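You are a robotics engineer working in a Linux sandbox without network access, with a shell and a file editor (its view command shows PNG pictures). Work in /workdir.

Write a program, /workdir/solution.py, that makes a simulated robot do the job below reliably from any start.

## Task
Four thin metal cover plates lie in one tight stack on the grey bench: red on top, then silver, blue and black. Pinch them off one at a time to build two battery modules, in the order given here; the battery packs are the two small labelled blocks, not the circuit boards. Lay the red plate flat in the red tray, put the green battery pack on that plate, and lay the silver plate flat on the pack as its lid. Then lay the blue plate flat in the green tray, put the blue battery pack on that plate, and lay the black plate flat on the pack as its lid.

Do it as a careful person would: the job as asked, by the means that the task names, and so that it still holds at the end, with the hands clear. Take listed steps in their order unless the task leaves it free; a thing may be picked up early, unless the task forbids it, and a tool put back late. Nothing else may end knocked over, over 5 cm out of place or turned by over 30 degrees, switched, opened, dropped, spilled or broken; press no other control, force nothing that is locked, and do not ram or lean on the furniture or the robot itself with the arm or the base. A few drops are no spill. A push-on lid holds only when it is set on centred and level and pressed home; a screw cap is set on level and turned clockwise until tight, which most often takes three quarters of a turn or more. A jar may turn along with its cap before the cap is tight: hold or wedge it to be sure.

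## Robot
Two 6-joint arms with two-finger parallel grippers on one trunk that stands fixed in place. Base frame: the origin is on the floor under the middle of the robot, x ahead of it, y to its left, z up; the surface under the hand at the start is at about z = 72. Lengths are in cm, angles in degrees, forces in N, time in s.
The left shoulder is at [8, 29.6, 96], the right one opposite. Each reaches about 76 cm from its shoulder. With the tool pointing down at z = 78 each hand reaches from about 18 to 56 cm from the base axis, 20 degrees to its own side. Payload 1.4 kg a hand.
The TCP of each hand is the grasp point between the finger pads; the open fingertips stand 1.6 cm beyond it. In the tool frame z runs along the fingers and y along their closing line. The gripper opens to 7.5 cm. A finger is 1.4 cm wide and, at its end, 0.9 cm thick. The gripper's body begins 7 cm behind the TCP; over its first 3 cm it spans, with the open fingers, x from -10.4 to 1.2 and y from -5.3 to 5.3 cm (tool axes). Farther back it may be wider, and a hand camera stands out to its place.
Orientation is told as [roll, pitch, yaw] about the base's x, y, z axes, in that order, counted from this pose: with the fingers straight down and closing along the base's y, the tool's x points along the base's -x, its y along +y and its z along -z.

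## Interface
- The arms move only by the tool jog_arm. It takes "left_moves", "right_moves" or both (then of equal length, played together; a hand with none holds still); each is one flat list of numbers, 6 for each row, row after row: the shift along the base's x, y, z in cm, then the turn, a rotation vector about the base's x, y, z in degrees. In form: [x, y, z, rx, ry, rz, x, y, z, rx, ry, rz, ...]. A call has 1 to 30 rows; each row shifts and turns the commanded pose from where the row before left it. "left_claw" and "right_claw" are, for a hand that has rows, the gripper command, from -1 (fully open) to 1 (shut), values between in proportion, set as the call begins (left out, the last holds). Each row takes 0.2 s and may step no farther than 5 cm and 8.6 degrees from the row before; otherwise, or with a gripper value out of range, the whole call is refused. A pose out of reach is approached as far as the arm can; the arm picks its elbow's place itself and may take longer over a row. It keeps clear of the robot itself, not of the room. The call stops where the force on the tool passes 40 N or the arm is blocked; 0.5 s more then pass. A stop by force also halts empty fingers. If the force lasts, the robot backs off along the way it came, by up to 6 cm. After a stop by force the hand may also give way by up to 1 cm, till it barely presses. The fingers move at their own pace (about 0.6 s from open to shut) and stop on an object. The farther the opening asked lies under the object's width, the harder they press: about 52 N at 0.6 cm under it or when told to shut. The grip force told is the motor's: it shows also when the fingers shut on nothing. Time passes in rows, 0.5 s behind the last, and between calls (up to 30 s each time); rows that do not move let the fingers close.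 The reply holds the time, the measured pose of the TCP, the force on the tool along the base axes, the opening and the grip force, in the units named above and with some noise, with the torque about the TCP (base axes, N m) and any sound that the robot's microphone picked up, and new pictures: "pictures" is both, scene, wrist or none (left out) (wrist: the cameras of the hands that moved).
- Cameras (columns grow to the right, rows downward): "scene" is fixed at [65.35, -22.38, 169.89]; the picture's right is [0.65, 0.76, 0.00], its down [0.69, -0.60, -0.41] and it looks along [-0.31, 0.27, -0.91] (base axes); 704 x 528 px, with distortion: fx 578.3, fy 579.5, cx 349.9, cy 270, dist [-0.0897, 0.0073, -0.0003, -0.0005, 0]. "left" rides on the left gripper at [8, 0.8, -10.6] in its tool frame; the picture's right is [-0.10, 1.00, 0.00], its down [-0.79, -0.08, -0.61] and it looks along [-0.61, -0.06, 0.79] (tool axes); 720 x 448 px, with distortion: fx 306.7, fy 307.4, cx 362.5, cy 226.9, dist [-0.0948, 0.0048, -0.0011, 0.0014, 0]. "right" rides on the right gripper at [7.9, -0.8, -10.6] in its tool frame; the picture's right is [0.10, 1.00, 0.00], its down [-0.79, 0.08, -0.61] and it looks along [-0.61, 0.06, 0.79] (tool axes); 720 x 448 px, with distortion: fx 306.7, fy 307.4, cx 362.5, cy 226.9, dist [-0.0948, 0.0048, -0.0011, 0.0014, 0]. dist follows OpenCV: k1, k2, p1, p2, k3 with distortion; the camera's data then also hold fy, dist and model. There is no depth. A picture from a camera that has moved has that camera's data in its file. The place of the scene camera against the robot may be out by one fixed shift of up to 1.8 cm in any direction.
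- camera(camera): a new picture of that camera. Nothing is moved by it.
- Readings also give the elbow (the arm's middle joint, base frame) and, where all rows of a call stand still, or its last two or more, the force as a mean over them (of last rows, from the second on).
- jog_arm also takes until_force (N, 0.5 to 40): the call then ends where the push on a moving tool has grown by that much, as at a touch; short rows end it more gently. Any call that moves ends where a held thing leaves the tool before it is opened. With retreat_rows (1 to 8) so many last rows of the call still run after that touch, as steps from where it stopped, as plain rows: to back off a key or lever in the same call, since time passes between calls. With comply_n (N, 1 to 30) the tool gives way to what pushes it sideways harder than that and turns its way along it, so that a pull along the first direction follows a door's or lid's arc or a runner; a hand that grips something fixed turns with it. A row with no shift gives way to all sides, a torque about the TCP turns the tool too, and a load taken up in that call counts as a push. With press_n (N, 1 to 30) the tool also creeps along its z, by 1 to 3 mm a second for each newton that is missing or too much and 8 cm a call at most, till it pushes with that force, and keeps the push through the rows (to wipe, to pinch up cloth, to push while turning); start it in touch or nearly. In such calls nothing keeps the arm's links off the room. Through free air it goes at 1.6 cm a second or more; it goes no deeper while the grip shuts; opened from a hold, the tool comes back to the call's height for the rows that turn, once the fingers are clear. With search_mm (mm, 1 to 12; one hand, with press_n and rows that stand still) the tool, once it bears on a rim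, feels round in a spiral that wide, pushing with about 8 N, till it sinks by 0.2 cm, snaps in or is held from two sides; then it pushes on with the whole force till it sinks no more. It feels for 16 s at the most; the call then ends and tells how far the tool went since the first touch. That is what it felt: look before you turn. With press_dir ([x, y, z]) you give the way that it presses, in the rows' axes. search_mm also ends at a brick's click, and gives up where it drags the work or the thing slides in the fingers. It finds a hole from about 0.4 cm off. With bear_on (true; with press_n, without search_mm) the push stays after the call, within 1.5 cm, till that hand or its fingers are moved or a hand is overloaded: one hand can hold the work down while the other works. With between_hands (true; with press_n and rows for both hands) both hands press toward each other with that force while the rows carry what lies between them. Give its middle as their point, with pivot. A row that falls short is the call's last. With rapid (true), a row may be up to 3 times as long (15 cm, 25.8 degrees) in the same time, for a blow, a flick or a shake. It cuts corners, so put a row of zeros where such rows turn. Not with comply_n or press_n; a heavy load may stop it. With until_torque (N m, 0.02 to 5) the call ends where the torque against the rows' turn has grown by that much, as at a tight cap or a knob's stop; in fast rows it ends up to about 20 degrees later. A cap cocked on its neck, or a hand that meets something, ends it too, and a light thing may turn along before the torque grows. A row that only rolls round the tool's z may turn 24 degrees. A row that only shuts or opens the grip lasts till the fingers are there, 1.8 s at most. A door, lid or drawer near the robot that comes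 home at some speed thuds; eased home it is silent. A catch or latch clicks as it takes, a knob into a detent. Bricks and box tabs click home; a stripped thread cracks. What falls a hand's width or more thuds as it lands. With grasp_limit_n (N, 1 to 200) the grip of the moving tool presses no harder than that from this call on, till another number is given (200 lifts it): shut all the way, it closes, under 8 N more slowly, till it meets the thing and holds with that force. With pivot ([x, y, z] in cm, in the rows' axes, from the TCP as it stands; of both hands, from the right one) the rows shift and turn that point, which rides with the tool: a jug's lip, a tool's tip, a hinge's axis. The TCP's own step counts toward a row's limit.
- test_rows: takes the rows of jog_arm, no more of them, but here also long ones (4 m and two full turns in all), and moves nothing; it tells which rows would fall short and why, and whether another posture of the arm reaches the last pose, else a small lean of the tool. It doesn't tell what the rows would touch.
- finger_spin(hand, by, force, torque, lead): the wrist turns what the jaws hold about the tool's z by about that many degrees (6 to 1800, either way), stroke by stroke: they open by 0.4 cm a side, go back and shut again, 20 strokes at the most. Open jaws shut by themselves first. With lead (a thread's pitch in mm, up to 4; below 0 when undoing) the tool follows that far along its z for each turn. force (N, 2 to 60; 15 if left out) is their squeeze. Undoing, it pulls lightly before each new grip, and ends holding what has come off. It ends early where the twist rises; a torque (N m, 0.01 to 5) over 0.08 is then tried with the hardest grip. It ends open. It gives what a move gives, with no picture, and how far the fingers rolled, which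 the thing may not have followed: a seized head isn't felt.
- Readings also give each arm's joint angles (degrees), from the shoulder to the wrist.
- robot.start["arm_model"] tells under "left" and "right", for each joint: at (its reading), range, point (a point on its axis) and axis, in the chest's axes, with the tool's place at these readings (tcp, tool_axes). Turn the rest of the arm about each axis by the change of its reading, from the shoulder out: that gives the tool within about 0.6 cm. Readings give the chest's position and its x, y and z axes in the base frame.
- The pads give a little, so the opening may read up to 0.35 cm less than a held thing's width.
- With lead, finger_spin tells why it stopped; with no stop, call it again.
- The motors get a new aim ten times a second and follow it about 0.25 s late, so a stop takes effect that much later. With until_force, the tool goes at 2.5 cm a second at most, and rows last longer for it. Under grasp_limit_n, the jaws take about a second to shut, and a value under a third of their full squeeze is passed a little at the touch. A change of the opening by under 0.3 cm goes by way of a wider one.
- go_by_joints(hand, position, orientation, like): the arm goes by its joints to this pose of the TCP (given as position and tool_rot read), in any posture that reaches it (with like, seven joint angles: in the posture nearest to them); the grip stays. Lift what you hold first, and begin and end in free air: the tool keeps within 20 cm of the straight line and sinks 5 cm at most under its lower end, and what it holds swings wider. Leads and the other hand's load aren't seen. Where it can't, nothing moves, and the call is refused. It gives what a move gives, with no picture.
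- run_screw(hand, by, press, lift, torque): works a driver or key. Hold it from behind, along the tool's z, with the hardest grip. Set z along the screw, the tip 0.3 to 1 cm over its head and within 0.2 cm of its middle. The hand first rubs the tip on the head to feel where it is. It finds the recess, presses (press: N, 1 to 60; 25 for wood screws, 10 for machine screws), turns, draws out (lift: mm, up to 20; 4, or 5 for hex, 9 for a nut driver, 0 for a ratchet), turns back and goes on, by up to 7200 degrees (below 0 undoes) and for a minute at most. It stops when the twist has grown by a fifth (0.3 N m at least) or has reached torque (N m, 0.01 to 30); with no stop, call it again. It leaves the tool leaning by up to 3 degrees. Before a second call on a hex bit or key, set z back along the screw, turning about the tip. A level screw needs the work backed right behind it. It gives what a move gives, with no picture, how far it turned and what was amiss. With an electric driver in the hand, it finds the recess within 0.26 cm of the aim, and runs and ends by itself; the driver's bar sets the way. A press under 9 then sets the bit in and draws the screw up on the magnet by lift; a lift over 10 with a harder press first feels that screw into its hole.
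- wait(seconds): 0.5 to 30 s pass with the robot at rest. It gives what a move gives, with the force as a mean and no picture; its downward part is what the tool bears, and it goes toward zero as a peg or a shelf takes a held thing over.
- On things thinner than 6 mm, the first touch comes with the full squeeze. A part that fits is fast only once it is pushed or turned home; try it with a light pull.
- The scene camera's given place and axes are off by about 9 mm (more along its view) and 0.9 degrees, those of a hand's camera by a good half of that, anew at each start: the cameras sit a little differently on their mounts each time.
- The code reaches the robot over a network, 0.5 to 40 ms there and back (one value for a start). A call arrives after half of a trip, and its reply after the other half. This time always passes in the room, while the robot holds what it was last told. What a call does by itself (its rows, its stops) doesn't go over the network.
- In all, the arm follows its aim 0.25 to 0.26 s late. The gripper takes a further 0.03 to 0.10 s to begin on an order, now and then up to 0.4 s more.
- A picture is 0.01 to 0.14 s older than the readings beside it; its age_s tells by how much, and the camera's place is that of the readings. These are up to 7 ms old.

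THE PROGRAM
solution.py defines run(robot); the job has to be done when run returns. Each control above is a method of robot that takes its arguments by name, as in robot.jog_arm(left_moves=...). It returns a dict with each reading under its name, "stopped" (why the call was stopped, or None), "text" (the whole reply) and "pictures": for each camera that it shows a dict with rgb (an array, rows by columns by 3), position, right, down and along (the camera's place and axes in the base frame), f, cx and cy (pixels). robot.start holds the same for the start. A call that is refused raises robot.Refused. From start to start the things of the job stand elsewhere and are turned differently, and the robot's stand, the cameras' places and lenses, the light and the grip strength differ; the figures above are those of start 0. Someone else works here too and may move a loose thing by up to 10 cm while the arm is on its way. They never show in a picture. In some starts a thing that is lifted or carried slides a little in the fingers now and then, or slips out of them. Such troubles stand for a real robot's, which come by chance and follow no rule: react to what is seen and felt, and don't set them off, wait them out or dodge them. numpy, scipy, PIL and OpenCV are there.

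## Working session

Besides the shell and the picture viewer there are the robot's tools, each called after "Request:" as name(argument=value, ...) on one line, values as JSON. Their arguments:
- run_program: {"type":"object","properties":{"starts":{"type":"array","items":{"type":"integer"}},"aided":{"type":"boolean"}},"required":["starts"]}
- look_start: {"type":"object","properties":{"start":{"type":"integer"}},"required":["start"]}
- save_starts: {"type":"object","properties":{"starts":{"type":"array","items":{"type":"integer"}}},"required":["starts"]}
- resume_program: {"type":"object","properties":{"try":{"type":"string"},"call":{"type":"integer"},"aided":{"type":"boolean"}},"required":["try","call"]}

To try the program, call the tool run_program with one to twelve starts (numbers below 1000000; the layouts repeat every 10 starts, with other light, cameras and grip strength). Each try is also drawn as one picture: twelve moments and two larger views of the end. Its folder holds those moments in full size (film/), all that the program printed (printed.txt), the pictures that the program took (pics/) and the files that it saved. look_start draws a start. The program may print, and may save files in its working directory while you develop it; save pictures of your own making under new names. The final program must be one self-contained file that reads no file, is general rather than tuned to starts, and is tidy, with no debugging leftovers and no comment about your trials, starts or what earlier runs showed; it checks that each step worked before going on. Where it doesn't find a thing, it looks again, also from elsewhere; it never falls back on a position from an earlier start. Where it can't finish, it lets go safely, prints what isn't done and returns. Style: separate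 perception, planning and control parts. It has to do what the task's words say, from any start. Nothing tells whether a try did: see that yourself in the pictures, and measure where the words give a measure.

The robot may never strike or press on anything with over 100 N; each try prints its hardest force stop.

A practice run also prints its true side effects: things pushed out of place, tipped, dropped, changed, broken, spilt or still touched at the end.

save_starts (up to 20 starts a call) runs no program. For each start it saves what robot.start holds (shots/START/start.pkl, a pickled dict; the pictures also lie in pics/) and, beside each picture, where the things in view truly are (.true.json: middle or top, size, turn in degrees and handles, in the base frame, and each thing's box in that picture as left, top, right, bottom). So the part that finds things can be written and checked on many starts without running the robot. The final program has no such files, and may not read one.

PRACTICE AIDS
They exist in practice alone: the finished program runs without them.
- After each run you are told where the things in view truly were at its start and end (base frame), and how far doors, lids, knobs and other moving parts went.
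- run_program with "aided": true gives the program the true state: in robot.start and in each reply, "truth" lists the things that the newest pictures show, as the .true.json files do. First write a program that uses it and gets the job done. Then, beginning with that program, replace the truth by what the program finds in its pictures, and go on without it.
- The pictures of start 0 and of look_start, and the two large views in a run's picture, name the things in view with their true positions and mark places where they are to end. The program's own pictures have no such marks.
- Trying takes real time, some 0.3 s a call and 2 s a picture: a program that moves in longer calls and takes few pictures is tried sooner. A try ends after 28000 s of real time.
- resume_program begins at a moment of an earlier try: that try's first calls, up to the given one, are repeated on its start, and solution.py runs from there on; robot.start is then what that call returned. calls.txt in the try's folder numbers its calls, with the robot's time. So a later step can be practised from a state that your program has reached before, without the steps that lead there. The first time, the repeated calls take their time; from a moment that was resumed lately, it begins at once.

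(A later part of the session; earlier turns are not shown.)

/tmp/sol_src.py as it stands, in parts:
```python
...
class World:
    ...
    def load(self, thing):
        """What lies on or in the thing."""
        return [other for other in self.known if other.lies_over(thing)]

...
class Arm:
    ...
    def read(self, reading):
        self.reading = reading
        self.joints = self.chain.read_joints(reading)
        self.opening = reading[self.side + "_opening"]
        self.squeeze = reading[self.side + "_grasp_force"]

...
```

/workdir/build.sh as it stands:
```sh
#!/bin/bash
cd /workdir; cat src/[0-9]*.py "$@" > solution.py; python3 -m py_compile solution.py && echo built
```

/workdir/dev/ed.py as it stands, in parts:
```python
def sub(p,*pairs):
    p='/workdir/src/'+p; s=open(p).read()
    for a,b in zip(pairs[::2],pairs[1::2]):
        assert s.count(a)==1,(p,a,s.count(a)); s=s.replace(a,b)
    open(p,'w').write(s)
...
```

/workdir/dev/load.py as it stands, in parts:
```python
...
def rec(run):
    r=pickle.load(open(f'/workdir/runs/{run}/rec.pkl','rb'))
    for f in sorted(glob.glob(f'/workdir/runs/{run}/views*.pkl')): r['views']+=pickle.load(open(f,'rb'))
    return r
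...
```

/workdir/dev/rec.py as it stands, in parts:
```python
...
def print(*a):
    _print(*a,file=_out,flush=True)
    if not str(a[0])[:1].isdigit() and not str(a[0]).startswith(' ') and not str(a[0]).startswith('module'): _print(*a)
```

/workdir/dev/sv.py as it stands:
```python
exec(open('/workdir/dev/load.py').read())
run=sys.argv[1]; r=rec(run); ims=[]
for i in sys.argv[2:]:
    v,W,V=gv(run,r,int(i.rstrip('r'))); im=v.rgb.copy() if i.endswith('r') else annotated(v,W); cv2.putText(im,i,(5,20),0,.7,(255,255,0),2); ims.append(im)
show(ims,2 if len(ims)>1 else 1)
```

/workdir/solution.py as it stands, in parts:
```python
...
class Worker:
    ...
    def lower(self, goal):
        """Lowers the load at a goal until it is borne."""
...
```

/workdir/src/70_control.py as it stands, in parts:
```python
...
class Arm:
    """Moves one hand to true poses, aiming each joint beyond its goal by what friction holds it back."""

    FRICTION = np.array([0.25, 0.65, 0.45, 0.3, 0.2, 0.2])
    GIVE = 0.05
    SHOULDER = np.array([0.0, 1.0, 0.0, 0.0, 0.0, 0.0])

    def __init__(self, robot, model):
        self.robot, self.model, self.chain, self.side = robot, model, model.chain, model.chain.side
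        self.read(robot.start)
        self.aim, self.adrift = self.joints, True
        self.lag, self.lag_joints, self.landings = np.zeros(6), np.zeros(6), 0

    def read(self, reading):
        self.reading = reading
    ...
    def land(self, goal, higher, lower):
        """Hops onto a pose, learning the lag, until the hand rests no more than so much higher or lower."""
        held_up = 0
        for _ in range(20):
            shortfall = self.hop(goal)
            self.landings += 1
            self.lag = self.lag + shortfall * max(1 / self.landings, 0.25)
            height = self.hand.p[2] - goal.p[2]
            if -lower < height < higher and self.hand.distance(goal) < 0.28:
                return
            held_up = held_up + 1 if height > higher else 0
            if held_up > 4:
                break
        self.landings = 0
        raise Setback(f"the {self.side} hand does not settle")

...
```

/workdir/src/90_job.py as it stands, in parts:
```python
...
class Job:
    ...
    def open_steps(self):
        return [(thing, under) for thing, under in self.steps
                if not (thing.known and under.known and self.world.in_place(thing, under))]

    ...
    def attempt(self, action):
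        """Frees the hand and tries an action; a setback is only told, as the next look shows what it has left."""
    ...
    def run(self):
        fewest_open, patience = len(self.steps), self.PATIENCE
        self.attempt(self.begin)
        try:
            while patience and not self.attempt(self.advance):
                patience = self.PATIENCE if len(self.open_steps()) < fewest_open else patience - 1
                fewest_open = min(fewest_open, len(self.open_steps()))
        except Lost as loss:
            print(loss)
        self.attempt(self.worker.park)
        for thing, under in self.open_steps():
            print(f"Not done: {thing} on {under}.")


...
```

```bash
cd /workdir && cat src/30_outlines.py src/40_calibration.py
```

```text
# ---------------------------------------------------------------------------
# Perception: finding a thing in a picture and fitting its outline
# ---------------------------------------------------------------------------

def ring(length, width, radius, height, middle=(0.0, 0.0)):
    """Corners of a level rectangle with rounded corners."""
    angles = np.radians(np.linspace(0, 90, 4) + np.arange(0, 360, 90)[:, None])
    x = np.array([[1], [-1], [-1], [1]]) * (length / 2 - radius) + radius * np.cos(angles)
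    y = np.array([[1], [1], [-1], [-1]]) * (width / 2 - radius) + radius * np.sin(angles)
    return np.c_[x.ravel() + middle[0], y.ravel() + middle[1], np.full(x.size, height)]


class Profiles:
    """Colours along lines that cross an outline from within, in steps of half a pixel."""

    PADDING = 5

    def __init__(self, view, pixels, normals, reach):
        steps = np.arange(-2 * (reach + self.PADDING), 2 * (reach + self.PADDING) + 1) / 2
        self.colours = view.colours(pixels[:, None] + normals[:, None] * steps[:, None])
        self.offsets = self.at(steps[None], 0)[0]

    def at(self, values, shift):
        """For each place on the lines, the value that many pixels farther out."""
        first = int(2 * (self.PADDING + shift))
        return values[:, first:values.shape[1] - 4 * self.PADDING + first]

    def drop(self, values):
        return self.at(values, -1) - self.at(values, 1)


def colour_edge(profiles, colour):
    """Strength of the edge at which a colour ends, and where such an edge is plausible."""
    values, pure = chroma(profiles.colours, colour), purity(profiles.colours, colour)
    plausible = (profiles.at(pure, -3) > 1) & (profiles.at(values, 3) < 0.35 * profiles.at(values, -3))
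    return profiles.drop(values), plausible & (profiles.drop(values) > 0.025)


def body_edge(profiles, colour):
    """The same, but without a say where the colour goes on beyond the outline."""
    strength, plausible = colour_edge(profiles, colour)
    goes_on = (purity(profiles.colours, colour) > 1).mean(1) > 0.8
    return np.where(goes_on[:, None] & ~plausible.any(1, keepdims=True), np.nan, strength), plausible


def label_edge(profiles, colour):
    """The same for the edge of a dark label or seam on a coloured ground."""
    values, pure = chroma(profiles.colours, colour), purity(profiles.colours, colour)
    plausible = (profiles.at(pure, 2) > 1) & (profiles.at(values, -2) < 0.5 * profiles.at(values, 2))
    return -profiles.drop(values), plausible & (profiles.drop(values) < -0.02)


def face_edge(profiles, colour):
    """The same for the first sharp change, of whatever colour, at which a plate's smooth face ends."""
    colours = sum(np.roll(profiles.colours, shift, 0) for shift in (-1, 0, 1)) / 3
    change = np.linalg.norm(np.roll(colours, -2, 1) - np.roll(colours, 2, 1), axis=2)
    step, roughness = profiles.at(change, 0), np.maximum(profiles.at(change, -3), profiles.at(change, -4))
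    plausible = (profiles.at(purity(colours, colour), -3) > 1) & (step > 2 * roughness + 0.04)
    return step, plausible & (step >= profiles.at(change, -0.5)) & (step >= profiles.at(change, 0.5))


@dataclass(frozen=True, eq=False)
class Shape:
    """A kind of thing: the convex contours that show, the turns that change its look, and how wide
    the fingers open for it."""

    name: str
    size: tuple
    contours: tuple
    opening: float = FULL_OPENING
    turns: tuple = (0,)

    @property
    def body(self):
        length, width, height = self.size
        return np.vstack([ring(length, width, 0.05, 0.0), ring(length, width, 0.05, height)])

    def lowest_corner(self, pose):
        corners = pose @ self.body
        return corners[corners[:, 2].argmin()]

    def footprint(self, margin=0.0, spacing=0.3):
        """A grid of points on the underside."""
        xs, ys = (np.linspace(-extent / 2 - margin, extent / 2 + margin, int(extent / spacing) + 2)
                  for extent in self.size[:2])
        return np.array(list(product(xs, ys, [0.0])))


TRAY = Shape("tray", (20.0, 13.0, 2.5),
             ((np.vstack([ring(19.67, 12.67, 0.9, 0.0), ring(20.0, 13.0, 1.0, 2.2)]), colour_edge),))
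PACK = Shape("pack", (7.0, 3.8, 2.2),
             ((np.vstack([ring(6.9, 3.7, 0.3, 0.65), ring(6.9, 3.7, 0.3, 2.05)]), body_edge),
              (ring(4.35, 2.8, 0.02, 2.2, (0.6, 0)), label_edge)), opening=6.4, turns=(0, 180))
PACK_ON_SIDE = Shape("pack", (7.0, 2.2, 3.8),
                     ((ring(6.7, 1.5, 0.2, 3.75, (0, 0.27)), body_edge),
                      (ring(6.0, 0.4, 0.02, 3.8, (0, -0.68)), label_edge)), opening=4.4, turns=(0, 180))
PLATE = Shape("plate", (8.0, 5.0, 0.2), ((ring(7.7, 4.75, 0.05, 0.2), face_edge),), opening=6.2)
GREY_RIM = 0.16


def outline(view, pose, corners, spacing=3.0):
    """Evenly spaced points on the outline of a convex solid: in its own axes, as pixels, and normals."""
    local = view.pose.inverse @ pose @ corners
    if local[:, 2].min() < 1:
        return np.zeros((0, 3)), np.zeros((0, 2)), np.zeros((0, 2))
    flat = local[:, :2] / local[:, 2:]
    first = cv2.convexHull(flat.astype(np.float32), returnPoints=False)[:, 0]
    last = np.roll(first, -1)
    ends = np.r_[0, np.cumsum(np.linalg.norm(flat[first] - flat[last], axis=1))]
    count = int(np.clip(ends[-1] * view.focal[0] / spacing, 40, 200))
    along = np.interp((np.arange(count) + 0.5) / count * ends[-1], ends, np.arange(len(ends)))
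    first, last, share = first[along.astype(int)], last[along.astype(int)], along % 1
    share = share * local[first, 2] / (share * local[first, 2] + (1 - share) * local[last, 2])
    runs = corners[last] - corners[first]
    points = corners[first] + share[:, None] * runs
    pixels = view.project(pose @ points)
    tangents = view.project(pose @ (points + 1e-3 * runs)) - pixels
    tangents /= np.linalg.norm(tangents, axis=1, keepdims=True) + 1e-12
    return points, pixels, np.c_[tangents[:, 1], -tangents[:, 0]]


def find_edges(view, pixels, normals, cue, colour, reach):
    """How far out along each normal the edge lies (not a number if nowhere), and which are in view."""
    profiles = Profiles(view, pixels, normals, reach)
    strength, plausible = cue(profiles, colour)
    score = np.where(plausible, np.sqrt(np.abs(strength)), 0) * np.exp(-0.5 * (profiles.offsets / reach) ** 2)
    rows = np.arange(len(pixels))
    best = np.clip(np.nan_to_num(score).argmax(1), 1, len(profiles.offsets) - 2)
    before, peak, after = (strength[rows, best + step] for step in (-1, 0, 1))
    fraction = np.clip(0.5 * (after - before) / np.maximum(2 * peak - before - after, 1e-6), -1, 1)
    offsets = np.where(score[rows, best] > 0, profiles.offsets[best] + fraction / 2, np.nan)
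    return offsets, np.isfinite(strength[:, np.abs(profiles.offsets) <= 2]).all(1)


def share_in_view(view, shape, pose):
    """The share of a thing's outline that nothing would hide."""
    pixels = outline(view, pose, shape.contours[0][0])[1]
    return np.isfinite(view.colours(pixels[None])[0, :, 0]).mean() if len(pixels) else 0.0


@dataclass
class Sighting:
    """A fitted outline. For a twist t of the pose, |matrix @ t - misfit| tells how ill it would fit."""

    pose: Pose
    in_camera: Pose
    matrix: np.ndarray
    misfit: np.ndarray
    visible: float
    support: float
    surprise: float


def fit_outline(view, shape, colour, guess, covariance, sigmas=2):
    """Moves a guessed pose, as far as its covariance allows, until the contours lie on the edges.
    The edge of a grey face may show on either side of the plate's bare rim."""
    prior = np.linalg.inv(covariance)
    twist, ceiling = np.zeros(6), 45
    rim = GREY_RIM * view.focal[0] / np.linalg.norm(guess.p - view.pose.p) if colour in GREYS else 0.0
    for _ in range(8):
        pose = guess @ Pose.of_twist(twist)
        slopes, offsets, visible = [], [], []
        for corners, cue in shape.contours:
            points, pixels, normals = outline(view, pose, corners)
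            if not len(points):
                return None
            moved = [view.project(pose @ Pose.of_twist(step) @ points) for step in 0.01 * np.eye(6)]
            slopes.append(np.einsum("knc,nc->nk", (moved - pixels) / 0.01, normals))
            spread = np.sqrt(np.median(np.einsum("nk,kl,nl->n", slopes[-1], covariance, slopes[-1])))
            reach = int(np.clip(sigmas * spread, 3, ceiling))
            found, seen = find_edges(view, pixels + rim / 2 * normals, normals, cue, colour, reach + int(rim / 2))
            offsets.append(found)
            visible.append(seen)
        slopes, offsets, visible = np.vstack(slopes), np.concatenate(offsets), np.concatenate(visible)
        found = np.isfinite(offsets)
        if found.sum() < 12:
            return None
        slopes, offsets, step = slopes[found], offsets[found], np.zeros(6)
        scale = max(0.5, reach / 4)
        for _ in range(5):
            on_rim = np.clip(offsets - slopes @ step, -rim / 2, rim / 2) * 0.85
            weights = 24 / len(found) / (scale ** 2 + (offsets - on_rim - slopes @ step) ** 2)
            step = np.linalg.solve(slopes.T * weights @ slopes + prior,
                                   slopes.T * weights @ (offsets - on_rim) - prior @ twist)
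        twist += step
        ceiling = max(3, int(0.62 * reach))
    pose, misfit = guess @ Pose.of_twist(twist), offsets - on_rim - slopes @ step
    blur_bias = np.r_[np.sqrt(weights), 1 / (0.4 + rim / 2)]
    system = np.vstack([np.c_[slopes, misfit] * np.sqrt(weights)[:, None], np.zeros(7)])
    reduced = np.linalg.qr(np.c_[blur_bias, system], mode="r")[1:7, 1:]
    support = np.count_nonzero((np.abs(misfit) < 1.3) & visible[found]) / max(visible.sum(), 1)
    return Sighting(pose, view.pose.inverse @ pose, reduced[:, :6], reduced[:, 6],
                    visible.mean(), support, twist @ prior @ twist)


def box(x, y, length, width):
    return (np.abs(x) < length / 2) & (np.abs(y) < width / 2)


def patterns(shape, x, y):
    """Weights, over a top view of the shape, for its colour, for edges along y, and for any edge."""
    length, width, _ = shape.size
    inside = box(x, y, length - 0.5, width - 0.5)
    around = box(x, y, length + 2.4, width + 2.4) & ~box(x, y, length + 0.8, width + 0.8)
    parts = [[(0.6, inside), (-0.4, around)]]
    if shape is PACK:
        parts = [[(0.45, inside & ~box(x, y, 4.6, 3.0)), (-0.3, box(x, y, 3.4, 2.4)), (-0.25, around)]]
    if shape is PLATE:
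        ends = box(np.abs(x) - length / 2 + 0.1, y, 0.5, width - 0.8)
        sides = box(x, np.abs(y) - width / 2 + 0.1, length - 0.8, 0.5)
        face = box(x, y, length - 1.6, width - 1.6)
        parts = [[(0.4, inside), (-0.1, around)], [(0.3, ends), (-0.3, sides)], [(-0.3, face)]]
    return [sum(weight * region / region.sum() for weight, region in part).astype(np.float32) for part in parts]


def edge_map(colours):
    """Sharp edges as complex numbers of a size up to 1, whose angle is twice that of the edge's normal."""
    smooth = cv2.GaussianBlur(colours, (3, 3), 0)
    gradients = cv2.Sobel(smooth, -1, 1, 0) + 1j * cv2.Sobel(smooth, -1, 0, 1)
    squares = np.nan_to_num((gradients ** 2).sum(2) / 64)
    squares = cv2.blur(squares.real, (5, 5)) + 1j * cv2.blur(squares.imag, (5, 5))
    return squares / (np.abs(squares) + 0.035 ** 2)


def search(view, shape, colour, height, area, count):
    """Scores and poses at which a level thing at that height is likeliest to be, within an area."""
    cell = 0.5 if shape is TRAY else 0.24
    half = int((np.hypot(*shape.size[:2]) / 2 + 2) / cell)
    grid = level_grid(area + [-half * cell, half * cell], cell / 2, height + 0.8 * shape.size[2])
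    colours = view.colours(view.project(grid))
    match = np.nan_to_num(np.clip(2 * (purity(colours, colour) - 1), -1, 1))[::2, ::2]
    edges = edge_map(colours)[::2, ::2]
    u, v = np.meshgrid(*[np.arange(-half, half + 1) * cell] * 2)
    yaws, scores = np.arange(0, 180, 7.5), []
    for turn in np.exp(-1j * np.radians(yaws)):
        local = (u + 1j * v) * turn
        features = match, (edges * turn ** 2).real, np.abs(edges)
        scores.append(sum(cv2.filter2D(feature.astype(np.float32), -1, weights)
                          for feature, weights in zip(features, patterns(shape, local.real, local.imag))))
    scores, grid = np.array(scores)[:, half:-half, half:-half], grid[::2, ::2][half:-half, half:-half]
    found = []
    for _ in range(count):
        yaw, row, column = best = np.unravel_index(scores.argmax(), scores.shape)
        if scores[best] > 0.25:
            found.append((scores[best], Pose.level(*grid[row, column, :2], height, yaws[yaw])))
        scores[:, np.linalg.norm(grid - grid[row, column], axis=2) < 0.5 * shape.size[1]] = 0
    return found


# ---------------------------------------------------------------------------
# Perception: calibrating the arms and cameras from the fitted outlines
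# ---------------------------------------------------------------------------

class Unknowns:
    """A block of errors to be estimated, with the covariance that they have beforehand."""

    def __init__(self, covariance):
        self.covariance, self.information = covariance, np.linalg.inv(covariance)
        self.errors = np.zeros(len(covariance))
        self.index = None


class Landmark(Unknowns):
    """The pose of a thing for as long as it stays put."""

    def __init__(self, anchor, covariance):
        super().__init__(covariance)
        self.anchor = anchor

    @property
    def pose(self):
        return self.anchor @ Pose.of_twist(self.errors)


class SceneCameraModel(Unknowns):
    def __init__(self, picture):
        super().__init__(np.diag([1.0, 1.0, 1.0, 0.8, 0.8, 0.8]) ** 2)
        self.nominal = reported_pose(picture)

    def camera(self, _joints):
        """The camera's pose, and the twist that each error gives it."""
        return self.nominal @ Pose.of_twist(self.errors), twist_axes(self.nominal.R)


class ArmModel(Unknowns):
    """Where a hand and its camera truly are: the joints are offset and sag, the mounts are off."""

    JOINTS, STAND, MOUNT = slice(0, 9), slice(9, 15), slice(15, 21)

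    def __init__(self, start, side):
        offsets, sag = [1.0, 1.5, 1.5, 4.0, 1.5, 3.0], [0.6, 0.6, 0.6]
        stand, mount = [2.0, 1.0, 1.0, 1.2, 1.2, 1.2], [0.3, 0.3, 0.3, 0.35, 0.35, 0.35]
        super().__init__(np.diag(offsets + sag + stand + mount) ** 2)
        self.chain = Chain(start, side)
        self.shoulder = Pose(self.chain.points[0])
        self.nominal_mount = self.chain.read_hand(start).inverse @ reported_pose(start["pictures"][side])

    @property
    def stand(self):
        return self.shoulder @ Pose.of_twist(self.errors[self.STAND]) @ self.shoulder.inverse

    @property
    def mount(self):
        return self.nominal_mount @ Pose.of_twist(self.errors[self.MOUNT])

    def deflection(self, joints):
        """Maps the joints' errors to the angles by which the joints stand off their readings."""
        levers = self.chain.forward(joints)[1][2]
        return np.c_[np.eye(6), np.diag(levers)[:, 1:4]]

    def hand(self, joints):
        return self.stand @ self.chain.forward(joints + self.deflection(joints) @ self.errors[self.JOINTS])[0]

    def camera(self, joints):
        """The camera's pose, and the twist that each error gives it."""
        deflection, stand = self.deflection(joints), self.stand
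        hand, jacobian = self.chain.forward(joints + deflection @ self.errors[self.JOINTS])
        hand = stand @ hand
        camera = hand @ self.mount
        by_joints = twist_transfer(camera.p - hand.p) @ twist_axes(stand.R) @ jacobian @ deflection
        return camera, np.c_[by_joints, twist_transfer(camera.p - self.shoulder.p), twist_axes(camera.R)]

    def joints_for(self, hand):
        """The joint readings at which the hand is truly there; None if the arm is too short."""
        angles = self.chain.inverse(self.stand.inverse @ hand)
        if angles is None:
            return None
        unsagged = angles - self.errors[:6]
        return angles - self.deflection(unsagged) @ self.errors[self.JOINTS]


@dataclass
class Observation:
    model: Unknowns
    joints: np.ndarray
    landmark: Landmark
    in_camera: Pose
    matrix: np.ndarray
    misfit: np.ndarray


class Calibration:
    """A robust least-squares estimate of all camera, arm and landmark errors from all sightings."""

    PLAY = np.diag([0.06, 0.06, 0.06, 0.15, 0.15, 0.15]) ** 2

    def __init__(self, start):
        self.blocks, self.observations, self.covariance = [], [], np.zeros((0, 0))
        self.models = {side: self.include(ArmModel(start, side)) for side in SIDES}
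        self.models["scene"] = self.include(SceneCameraModel(start["pictures"]["scene"]))

    def include(self, block):
        block.index = len(self.covariance) + np.arange(len(block.errors))
        self.blocks.append(block)
        self.covariance = block_diag(self.covariance, block.covariance)
        return block

    def place(self, view):
        """Gives a view the present estimate of its camera's pose."""
        model = self.models[view.camera]
        view.pose, jacobian = model.camera(view.joints)
        view.doubt = jacobian @ self.covariance[np.ix_(model.index, model.index)] @ jacobian.T + self.PLAY

    @staticmethod
    def leverage(camera, pose):
        """Maps a twist of the camera to the twist by which a thing seems to move."""
        return -twist_axes(pose.R.T) @ twist_transfer(pose.p - camera.p)

    def linearise(self, model, joints, landmark):
        """The landmark's pose in the camera's axes, its change with the errors, and their indices."""
        camera, jacobian = model.camera(joints)
        pose = landmark.pose
        slopes = np.c_[self.leverage(camera, pose) @ jacobian, np.eye(6)]
        return camera.inverse @ pose, slopes, np.r_[model.index, landmark.index]

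    def doubt(self, view, landmark):
        """Covariance of the pose in which the landmark should show in this view."""
        _, slopes, index = self.linearise(self.models[view.camera], view.joints, landmark)
        leverage = self.leverage(view.pose, landmark.pose)
        return slopes @ self.covariance[np.ix_(index, index)] @ slopes.T + leverage @ self.PLAY @ leverage.T

    def add(self, view, landmark, sighting):
        play = sighting.matrix @ self.leverage(view.pose, sighting.pose)
        whiten = np.linalg.inv(np.linalg.cholesky(np.eye(6) + play @ self.PLAY @ play.T))
        self.observations.append(Observation(self.models[view.camera], view.joints, landmark,
                                             sighting.in_camera, whiten @ sighting.matrix,
                                             whiten @ sighting.misfit))
        self.improve(trusted=self.observations[-1])
        self.improve()
        self.place(view)

    def improve(self, trusted=None):
        """One Gauss-Newton step in which ill-fitting observations, but for a trusted one, count little."""
        information = block_diag(*(block.information for block in self.blocks))
        gradient = information @ np.concatenate([block.errors for block in self.blocks])
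        for seen in self.observations:
            in_camera, slopes, index = self.linearise(seen.model, seen.joints, seen.landmark)
            residual = seen.matrix @ (seen.in_camera.inverse @ in_camera).twist - seen.misfit
            slopes = seen.matrix @ slopes
            weight = 1 if seen is trusted else 1 / (1 + residual @ residual / 12)
            information[np.ix_(index, index)] += weight * slopes.T @ slopes
            gradient[index] += weight * slopes.T @ residual
        self.covariance = np.linalg.inv(information)
        step = self.covariance @ gradient
        for block in self.blocks:
            block.errors = block.errors - step[block.index]
```

```bash
cd /workdir && cat dev/load.py dev/hook.py dev/rec.py dev/t7.py
```

```text
import glob,pickle,os,json,sys
import numpy as np, cv2
np.set_printoptions(precision=2,suppress=True,linewidth=200)
SRC=''.join(open(f).read() for f in sorted(glob.glob('/workdir/src/[0-9]*.py')))
open('/tmp/sol_src.py','w').write(SRC)
exec(compile(SRC,'/tmp/sol_src.py','exec'))
def shot(s): return pickle.load(open(f'/workdir/shots/{s}/start.pkl','rb'))
def show(ims,cols=2,name='a'):
    ims=list(ims); H=max(i.shape[0] for i in ims); W=max(i.shape[1] for i in ims)
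    ims=[cv2.copyMakeBorder(i,0,H-i.shape[0],0,W-i.shape[1],0) for i in ims]
    while len(ims)%cols: ims.append(np.zeros_like(ims[0]))
    cv2.imwrite(f'/workdir/pics/{name}.png',np.vstack([np.hstack(ims[k:k+cols]) for k in range(0,len(ims),cols)])[:,:,::-1])
def draw(im,v,shape,pose,col=(255,255,0)):
    for c,_ in shape.contours:
        for p in outline(v,pose,c)[1]:
            if 0<=p[0]<im.shape[1]-1 and 0<=p[1]<im.shape[0]-1: im[int(p[1]+.5),int(p[0]+.5)]=col
def rec(run):
    r=pickle.load(open(f'/workdir/runs/{run}/rec.pkl','rb'))
    for f in sorted(glob.glob(f'/workdir/runs/{run}/views*.pkl')): r['views']+=pickle.load(open(f,'rb'))
    return r
def getview(run,V):
    if 'png' in V['pic']: rgb=cv2.imdecode(V['pic']['png'],1)
    else:
        fs=[f for f in glob.glob(f"/workdir/runs/{run}/pics/*_{V['cam']}.json") if np.abs(np.array(json.load(open(f))['position'])-V['pic']['position']).max()<.012]
        if not fs: return None
        rgb=cv2.imread(fs[0][:-4]+'png')[:,:,::-1].copy()
    v=View(V['cam'],dict(V['pic'],rgb=rgb),V['joints']); v.pose=Pose.of_twist(V['pose']); v.doubt=V['doubt']; v.rgb=rgb
    return v
def crop(v,p,half=80,size=280,im=None):
    c=v.project(np.array(p)); return cv2.resize(cv2.getRectSubPix(v.rgb if im is None else im,(2*half,2*half),(float(c[0]),float(c[1]))),(size,size),interpolation=cv2.INTER_CUBIC)
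def world_of(r,V):
    st=dict(r['start']); W=World(st)
    for t in W.things:
        if str(t) in V['things']:
            if str(t) in V.get('side',()): t.shape=PACK_ON_SIDE
            tw,layer,ns=V['things'][str(t)]; W.put(t,Pose.of_twist(tw)); t.layer=layer
            if not ns: t.stacked_on=()
    return W
def gv(run,r,i):
    V=r['views'][i]; v=getview(run,V)
    if 'hidden' in V: v.hidden=cv2.imdecode(V['hidden'],0)
    return v,world_of(r,V),V
def annotated(v,W,hid=True):
    im=v.rgb.copy()
    if hid: cv2.drawContours(im,cv2.findContours(v.hidden,cv2.RETR_LIST,cv2.CHAIN_APPROX_NONE)[0],-1,(255,0,255),1)
    for t in W.known: draw(im,v,t.shape,t.pose)
    return im


# ---- dev hooks ----
def _truth_of(rec,thing,pose):
    key={'tray':'tray','pack':'battery pack','plate':'plate'}[thing.shape.name]
    c=[t for t in (rec.truth or []) if key in t['name'] and 'yaw' in t]
    if not c: return ''
    mid=pose@[0,0,thing.shape.size[2]/2]; t=min(c,key=lambda t:np.linalg.norm((t['centre']-mid)*[1,1,3]))
    return 'err %s yaw %.0f tilt %.0f/%.0f'%(mid-t['centre'],wrapped(pose.yaw-t['yaw']-90*(thing.shape is PACK),180),pose.tilt,t['tilt'])
def _wrap(cls,name,after=None,before=None):
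    f=getattr(cls,name)
    def g(self,*a,**k):
        if before: before(self,*a,**k)
        t=_time.process_time(); r=f(self,*a,**k)
        if after: after(self,r,_time.process_time()-t,*a,**k)
        return r
    setattr(cls,name,g)
R=None; LAST={}
def _keep(w,view,dt):
    arm=w.arm if view.camera!='scene' else None
    R.views.append(dict(n=R.n,cam=view.camera,pic=R.pic,joints=view.joints,opening=arm.opening if arm else None,pose=view.pose.twist,doubt=view.doubt,hand=arm.hand.twist if arm else None,hidden=cv2.imencode('.png',view.hidden)[1],
        held=str(w.load.thing) if w.load else None,side=[str(t) for t in w.world.known if t.shape is PACK_ON_SIDE],things={str(t):(t.pose.twist,t.layer,len(t.stacked_on)) for t in w.world.known},truth=R.truth))
    print('  look v%d %s n%d t%.0f cpu %.1f'%(len(R.views)-1,view.camera,R.n,R.t,dt))
_wrap(Worker,'look',_keep); _wrap(Worker,'survey',_keep)
_fo=fit_outline
def fit_outline(*a):
    LAST['s']=_fo(*a); return LAST['s']
def _tr(w,r,dt,view,thing,**k):
    s=LAST.get('s')
    if r is None and thing.shape is TRAY: return
    if r and thing.shape is TRAY and s.support>.8: return
    print('    track',thing,r,'vis %.2f sup %.2f sur %.0f'%(s.visible,s.support,s.surprise) if s and r is not None else '',_truth_of(R,thing,thing.pose))
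_wrap(World,'track',_tr)
def _bf(w,r,dt,v,t,g): LAST['f']=r; LAST['sh']=t.shape
_wrap(World,'best_fit',_bf)
def _sk(w,r,dt,view,thing,area):
    f=LAST['f']; print('    seek',thing,'SIDE' if r and thing.shape is PACK_ON_SIDE else '',r,'cpu %.1f'%dt,'merit %.2f vis %.2f at %s'%(f.merit,f.sighting.visible,f.pose.p) if f else '',_truth_of(R,thing,thing.pose) if r else '')
_wrap(World,'seek',_sk)
_wrap(Worker,'take',before=lambda w,t,g:print(' TAKE',t,'n%d t%.0f'%(R.n,R.t),g.side,'shallow' if g.shallow else 'deep','risk %.1f strain %.1f'%(g.risk,g.strain),g.closing.twist))
_wrap(Worker,'drag',before=lambda w,t,s,o,e:print('DRAG',t,'n%d'%R.n,t.pose.p,'tilt %.0f'%t.pose.tilt,'to',e.p))
_wrap(Planner,'drag',lambda p,r,dt,v,t:print('  dragplan cpu %.1f'%dt,r and (r[0],r[1].twist)))
_wrap(Job,'set_aside',before=lambda j,t,g,o=None:print('ASIDE',t,o is not None))
_wrap(Job,'find',before=lambda j,t:print(' FIND',t,'n%d'%R.n,t.whereabouts.ravel()))
_wrap(Planner,'module_place',lambda p,r,dt,tray,parts:print('  module cpu %.1f'%dt,r and (tray.pose.inverse@r).twist))
def _ff(w,r,dt,plate,grip): LAST['face']=r; print('  felt %.2f deeper %.2f'%(w.tip_errors[w.arm.side][-1],w.deeper),((plate.pose@grip.closing).inverse@r).twist)
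_wrap(Worker,'felt_pose',_ff)
_wrap(Arm,'feel_down',lambda a,r,dt:print('    give %.2f'%r))
_wrap(Planner,'spare_place',lambda p,r,dt,*a:print('  spare cpu %.1f'%dt,r[0] and r[0].twist))
_wrap(Worker,'pinch',lambda w,r,dt,p,g:print('  pinch',r,'n%d t%.0f'%(R.n,R.t),(LAST['face'].inverse@w.arm.hand).twist,w.arm.opening,w.arm.squeeze))
_wrap(Worker,'clasp',lambda w,r,dt,p,g:print('  clasp',r,'n%d t%.0f'%(R.n,R.t),((p.pose@g.closing).inverse@w.arm.hand).twist,w.arm.opening,w.arm.squeeze))
_wrap(Worker,'tip_over',before=lambda w,g:print('TIP OVER n%d'%R.n,g.twist))
def _sd(w,goal): LAST['goal']=goal; LAST['thing']=w.load.thing; LAST['hand']=w.over(goal)[1]
_wrap(Worker,'set_down',lambda w,r,dt,goal:print('  RESULT',LAST['thing'],(goal.inverse@LAST['thing'].pose).twist),_sd)
_wrap(Worker,'let_go',before=lambda w:print('  let go n%d t%.0f'%(R.n,R.t),(LAST['hand'].inverse@w.arm.hand).twist if 'hand' in LAST else ''))
def run(robot):
    global R
    R=Rec(robot)
    try: Job(R).run()
    finally:
        R.save(); print('end n%d t%.0f cpu %.0f'%(R.n,R.t,_time.process_time()))


# ---- dev recorder ----
import pickle, time as _time
np.set_printoptions(precision=2, suppress=True, linewidth=200)
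class Rec:
    def __init__(s, robot):
        s.r=robot; s.start=robot.start; s.Refused=robot.Refused; s.n=0; s.log=[]; s.views=[]; s.truth={}; s.t=0; s.note(robot.start)
    def note(s,o):
        if o.get('truth'): s.truth=o['truth']
        s.t=o.get('time_s',s.t)
    def __getattr__(s, name):
        def call(*a,**k):
            o=getattr(s.r,name)(*a,**k); s.n+=1; s.note(o)
            s.log.append((name,k,{a:b for a,b in o.items() if a!='pictures'}))
            if o.get('stopped'): print('   STOP',s.n,o['stopped'])
            for c,p in (o.get('pictures') or {}).items(): s.pic=dict({a:b for a,b in p.items() if a!='rgb'},png=cv2.imencode('.png',p['rgb'])[1])
            return o
        return call
    def save(s):
        st={k:v for k,v in s.start.items() if k!='pictures'}; st['pictures']={c:{a:b for a,b in p.items() if a!='rgb'} for c,p in s.start['pictures'].items()}
        pickle.dump(dict(start=st,log=s.log,views=[]),open('rec.pkl','wb'))
        for k in range(0,len(s.views),50): pickle.dump(s.views[k:k+50],open('views%02d.pkl'%(k//50),'wb'))
_out=open('out.txt','w'); _print=print
def print(*a):
    _print(*a,file=_out,flush=True)
    if not str(a[0])[:1].isdigit() and not str(a[0]).startswith(' ') and not str(a[0]).startswith('module'): _print(*a)
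exec(open('/workdir/dev/load.py').read())
r=rec(sys.argv[1])
for a in sys.argv[2:]:
    a,b=map(int,a.split('-'))
    for i in range(a,b+1):
        n,k,o=r['log'][i-1]
        if n=='camera': print(i,'cam'); continue
        s='left' if 'left_moves' in k else 'right'
        m=np.reshape(k.get(s+'_moves',[]),(-1,6))
        print(i,s[0],len(m),'cmd',m.sum(0)[:3],k.get(s+'_claw','') and '%.2f'%k[s+'_claw'],o[s+'_position'],o[s+'_tool_rot'],o[s+'_contact_force'],o[s+'_opening'])
    print()
```

```bash
cd /workdir && python3 - <<'E'
exec(open('dev/load.py').read())
r=rec('025_start173')
for i in range(66,92):
    n,k,o=r['log'][i-1]
    if o.get('truth'):
        for t in o['truth']:
            if 'pack' in t['name']: print(i,n,t['name'],t['centre'],t.get('yaw'),t.get('tilt'))
print(r['log'][80][2]['text'])
E
python3 dev/sv.py 025_start173 19 20 21 22
```

```text
66 camera battery pack [29.0, 31.6, 73.1] 121.0 0
66 camera battery pack [57.9, 16.7, 73.1] -116.0 0
67 jog_arm battery pack [29.0, 31.6, 73.1] 121.0 0
67 jog_arm battery pack [57.9, 16.7, 73.1] -116.0 0
68 jog_arm battery pack [29.0, 31.6, 73.1] 121.0 0
68 jog_arm battery pack [57.9, 16.7, 73.1] -116.0 0
69 camera battery pack [29.0, 31.6, 73.1] 121.0 0
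69 camera battery pack [57.9, 16.7, 73.1] -116.0 0
70 jog_arm battery pack [29.0, 31.6, 73.1] 121.0 0
70 jog_arm battery pack [57.9, 16.7, 73.1] -116.0 0
71 camera battery pack [29.0, 31.6, 73.1] 121.0 0
71 camera battery pack [57.9, 16.7, 73.1] -116.0 0
72 jog_arm battery pack [29.0, 31.6, 73.1] 121.0 0
72 jog_arm battery pack [57.9, 16.7, 73.1] -116.0 0
73 jog_arm battery pack [29.0, 31.6, 73.1] 121.0 0
73 jog_arm battery pack [57.9, 16.7, 73.1] -116.0 0
74 jog_arm battery pack [29.0, 31.6, 73.1] 121.0 0
74 jog_arm battery pack [57.9, 16.7, 73.1] -116.0 0
75 jog_arm battery pack [29.0, 31.6, 73.1] 121.0 0
75 jog_arm battery pack [57.9, 16.7, 73.1] -116.0 0
76 jog_arm battery pack [29.0, 31.6, 73.1] 121.0 0
76 jog_arm battery pack [57.9, 16.7, 73.1] -116.0 0
77 jog_arm battery pack [29.0, 31.6, 73.1] 121.0 0
77 jog_arm battery pack [57.9, 16.7, 73.1] -116.0 0
78 camera battery pack [29.0, 31.6, 73.1] 121.0 0
78 camera battery pack [57.9, 16.7, 73.1] -116.0 0
79 jog_arm battery pack [29.4, 26.1, 73.1] 122.0 0
79 jog_arm battery pack [57.9, 16.7, 73.1] -116.0 0
80 jog_arm battery pack [29.4, 26.1, 73.1] 122.0 0
80 jog_arm battery pack [57.9, 16.7, 73.1] -116.0 0
81 jog_arm battery pack [29.4, 26.0, 73.1] 122.0 0
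81 jog_arm battery pack [57.9, 16.7, 73.1] -116.0 0
82 jog_arm battery pack [29.7, 25.6, 73.1] 121.0 0
82 jog_arm battery pack [57.9, 16.7, 73.1] -116.0 0
83 jog_arm battery pack [29.7, 25.6, 73.1] 121.0 0
83 jog_arm battery pack [57.9, 16.7, 73.1] -116.0 0
84 jog_arm battery pack [29.7, 25.6, 73.1] 121.0 0
84 jog_arm battery pack [57.9, 16.7, 73.1] -116.0 0
85 go_by_joints battery pack [29.7, 25.6, 73.1] 121.0 0
85 go_by_joints battery pack [57.9, 16.7, 73.1] -116.0 0
86 jog_arm battery pack [29.7, 25.6, 73.1] 121.0 0
86 jog_arm battery pack [57.9, 16.7, 73.1] -116.0 0
87 jog_arm battery pack [29.7, 25.6, 73.1] 121.0 0
87 jog_arm battery pack [57.9, 16.7, 73.1] -116.0 0
88 camera battery pack [29.7, 25.6, 73.1] 121.0 0
88 camera battery pack [57.9, 16.7, 73.1] -116.0 0
89 jog_arm battery pack [29.7, 25.6, 73.1] 121.0 0
89 jog_arm battery pack [57.9, 16.7, 73.1] -116.0 0
90 jog_arm battery pack [29.7, 25.6, 73.1] 121.0 0
90 jog_arm battery pack [57.9, 16.7, 73.1] -116.0 0
91 camera battery pack [29.7, 25.6, 73.1] 121.0 0
91 camera battery pack [57.9, 16.7, 73.1] -116.0 0
time_s: 159.9
left_position: [27.72, 31.6, 75.56]
left_tool_rot: [-1.8, 0.2, 29.9]
left_contact_force: [-1.9, 0.9, 4.7]
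left_wrist_torque: [-0.12, 0.05, -0.04]
left_opening: 6.4
left_grasp_force: 0.0
left_joint angles: [-9.6, 21.5, 0.0, 138.7, 19.4, 88.3, 20.3]
left_elbow: [17.25, 31.71, 120.69]
right_position: [29.17, -48.01, 92.0]
right_tool_rot: [-3.8, 4.0, -30.1]
right_contact_force: [0.8, -0.1, -0.9]
right_wrist_torque: [-0.01, 0.04, 0.02]
right_opening: 7.49
right_grasp_force: 0.2
right_joint angles: [-34.8, 18.9, 0.0, 97.1, 67.6, 94.1, -4.7]
right_elbow: [14.88, -35.91, 121.26]
left joints allow a turn about the tool's z of: [150.0, -100.0]
chest position: [-0.03, -0.0, 95.99]
chest axes: [[1.0, 0.0, 0.0001], [0.0, 1.0, 0.0], [-0.0001, 0.0, 1.0]]
stops so far: 1, the hardest at 42 N
stopped in row 8 (left hand): the force on the tool passed its limit at 42 N (the readings are from after the stop); the commanded pose is now the measured one
```

View /workdir/pics/a.png

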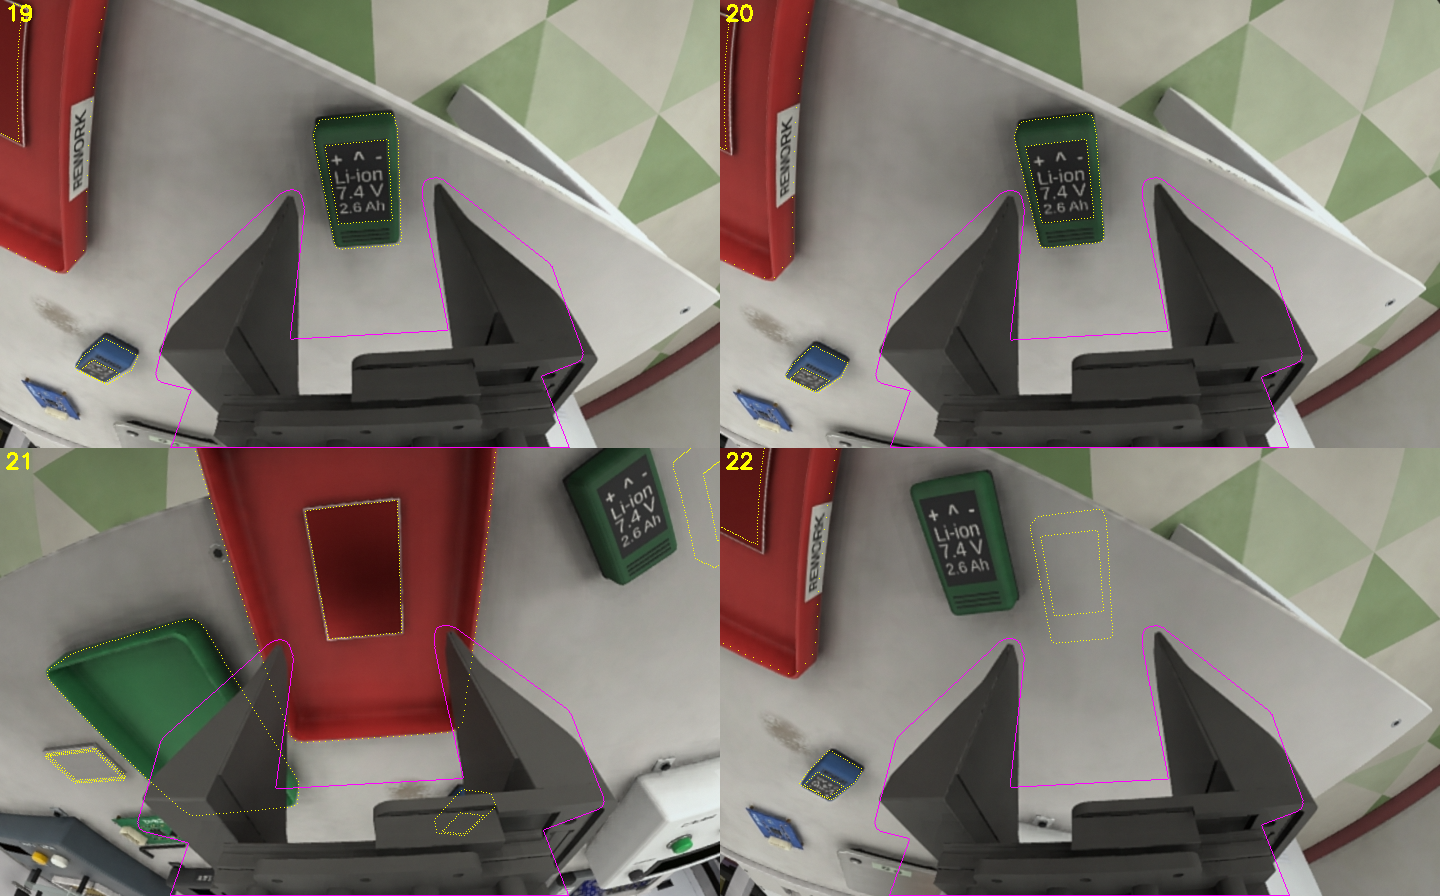

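```bash
cd /workdir && cp -r src bak/src_f && cat dev/ed.py && awk 'length>120{print FILENAME": "FNR": "length}' src/*.py; python3 -m pyflakes --version 2>&1 | head -1; python3 - <<'E'
import ast,glob,re,collections
src=''.join(open(f).read() for f in sorted(glob.glob('/workdir/src/[0-9]*.py')))
t=ast.parse(src)
names=[n.name for n in ast.walk(t) if isinstance(n,(ast.FunctionDef,ast.ClassDef))]
names+=[x.id for n in ast.walk(t) if isinstance(n,ast.Assign) for tg in n.targets for x in ast.walk(tg) if isinstance(x,ast.Name) and x.id.isupper()]
names+=[x.attr for n in ast.walk(t) if isinstance(n,ast.Assign) for tg in n.targets for x in ast.walk(tg) if isinstance(x,ast.Attribute)]
names+=[a.asname or a.name for n in ast.walk(t) if isinstance(n,(ast.Import,ast.ImportFrom)) for a in n.names]
for n in sorted(set(names)):
    if len(re.findall(r'\b'+n+r'\b',src))<2: print('unused',n)
for f in ast.walk(t):
    if isinstance(f,ast.FunctionDef):
        st={x.id for x in ast.walk(f) if isinstance(x,ast.Name) and isinstance(x.ctx,ast.Store)}|{a.arg for a in f.args.args}
        ld={x.id for x in ast.walk(f) if isinstance(x,ast.Name) and isinstance(x.ctx,ast.Load)}
        u=[x for x in st-ld if not x.startswith('_') and x not in('self','cls')]
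        if u: print(f.name,u)
E
```

```text
def sub(p,*pairs):
    p='/workdir/src/'+p; s=open(p).read()
    for a,b in zip(pairs[::2],pairs[1::2]):
        assert s.count(a)==1,(p,a,s.count(a)); s=s.replace(a,b)
    open(p,'w').write(s)
def between(p,a,b,new):
    p='/workdir/src/'+p; s=open(p).read()
    assert s.count(a)==1,(p,a,s.count(a)); i=s.index(a); j=s.index(b,i+1) if b else len(s)
    open(p,'w').write(s[:i]+new+s[j:])
python3.13: No module named pyflakes
unused INTER_NEAREST
unused __matmul__
unused __str__
```

```bash
cd /workdir && python3 - <<'E'
exec(open('dev/load.py').read())
# heights of successive hops relative to the last hop of the same landing
out=[]
for run in sorted(os.listdir('runs')):
    if not run.startswith(('025','020','019','018')): continue
    try: log=pickle.load(open(f'runs/{run}/rec.pkl','rb'))['log']
    except Exception as e: print(run,e); continue
    seq=[]
    for i,(n,k,o) in enumerate(log):
        s='left' if 'left_moves' in k else 'right'
        m=np.reshape(k.get(s+'_moves',[]),(-1,6))
        hop=n=='jog_arm' and len(m)==10 and np.abs(m[2]).max()<1e-9 and np.abs(m[7]).max()<1e-9
        if hop: seq.append((o[s+'_position'][2],o[s+'_contact_force'][2]))
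        elif seq:
            out.append((run,i,seq[0][0]-seq[-1][0],len(seq),max(f for _,f in seq))); seq=[]
d=np.array([o[2] for o in out]); print(len(d),np.percentile(d,[0,5,25,50,75,95,100]))
print(np.percentile([o[3] for o in out],[50,75,90,100]),np.percentile([o[4] for o in out],[50,75,90,99,100]))
for o in out:
    if o[4]>9 or abs(o[2])>.45: print(o)
E
```

```text
146 [-0.39 -0.19 -0.03  0.    0.    0.15  0.27]
[ 1.  3.  5. 18.] [ 0.8   1.48  2.05  9.9  22.  ]
('020_start47', 513, 0.20999999999999375, 2, 12.1)
('025_start173', 81, -0.10999999999999943, 3, 22.0)
```

```bash
cd /workdir && python3 - <<'E'
exec(open('dev/ed.py').read())
sub('70_control.py','''            if held_up > 4:
                break
''','''            if held_up > 4 or height > self.OBSTRUCTED:
                break
''','''    GIVE = 0.05
''','''    GIVE = 0.05
    OBSTRUCTED = 0.7
''','''"""Hops onto a pose, learning the lag, until the hand rests no more than so much higher or lower."""''',
'''"""Hops onto a pose, learning the lag, until the hand rests no more than so much higher or lower.
        It gives up where something seems to hold the hand up."""''')
sub('90_job.py','''        self.attempt(self.begin)
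        try:
            while patience and not self.attempt(self.advance):
                patience = self.PATIENCE if len(self.open_steps()) < fewest_open else patience - 1
                fewest_open = min(fewest_open, len(self.open_steps()))
        except Lost as loss:
            print(loss)
        self.attempt(self.worker.park)
''','''        try:
            self.attempt(self.begin)
            while patience and not self.attempt(self.advance):
                patience = self.PATIENCE if len(self.open_steps()) < fewest_open else patience - 1
                fewest_open = min(fewest_open, len(self.open_steps()))
        except Exception as reason:
            print(f"The job cannot go on: {reason}.")
        self.attempt(self.worker.park)
''')
E
./build.sh && wc solution.py && tail -30 solution.py
```

```text
built
 1925 10848 94484 solution.py
        self.worker.get_ready()
        view = self.worker.survey()
        for thing in [*self.world.trays.values(), *self.world.packs.values(), self.world.plates["red"]]:
            self.world.seek(view, thing, BENCH_AREA)

    def attempt(self, action):
        """Frees the hand and tries an action; a setback is only told, as the next look shows what it has left."""
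        try:
            self.worker.recover()
            return action()
        except Setback as setback:
            print(setback)
            return None

    def run(self):
        fewest_open, patience = len(self.steps), self.PATIENCE
        try:
            self.attempt(self.begin)
            while patience and not self.attempt(self.advance):
                patience = self.PATIENCE if len(self.open_steps()) < fewest_open else patience - 1
                fewest_open = min(fewest_open, len(self.open_steps()))
        except Exception as reason:
            print(f"The job cannot go on: {reason}.")
        self.attempt(self.worker.park)
        for thing, under in self.open_steps():
            print(f"Not done: {thing} on {under}.")


def run(robot):
    Job(robot).run()
```

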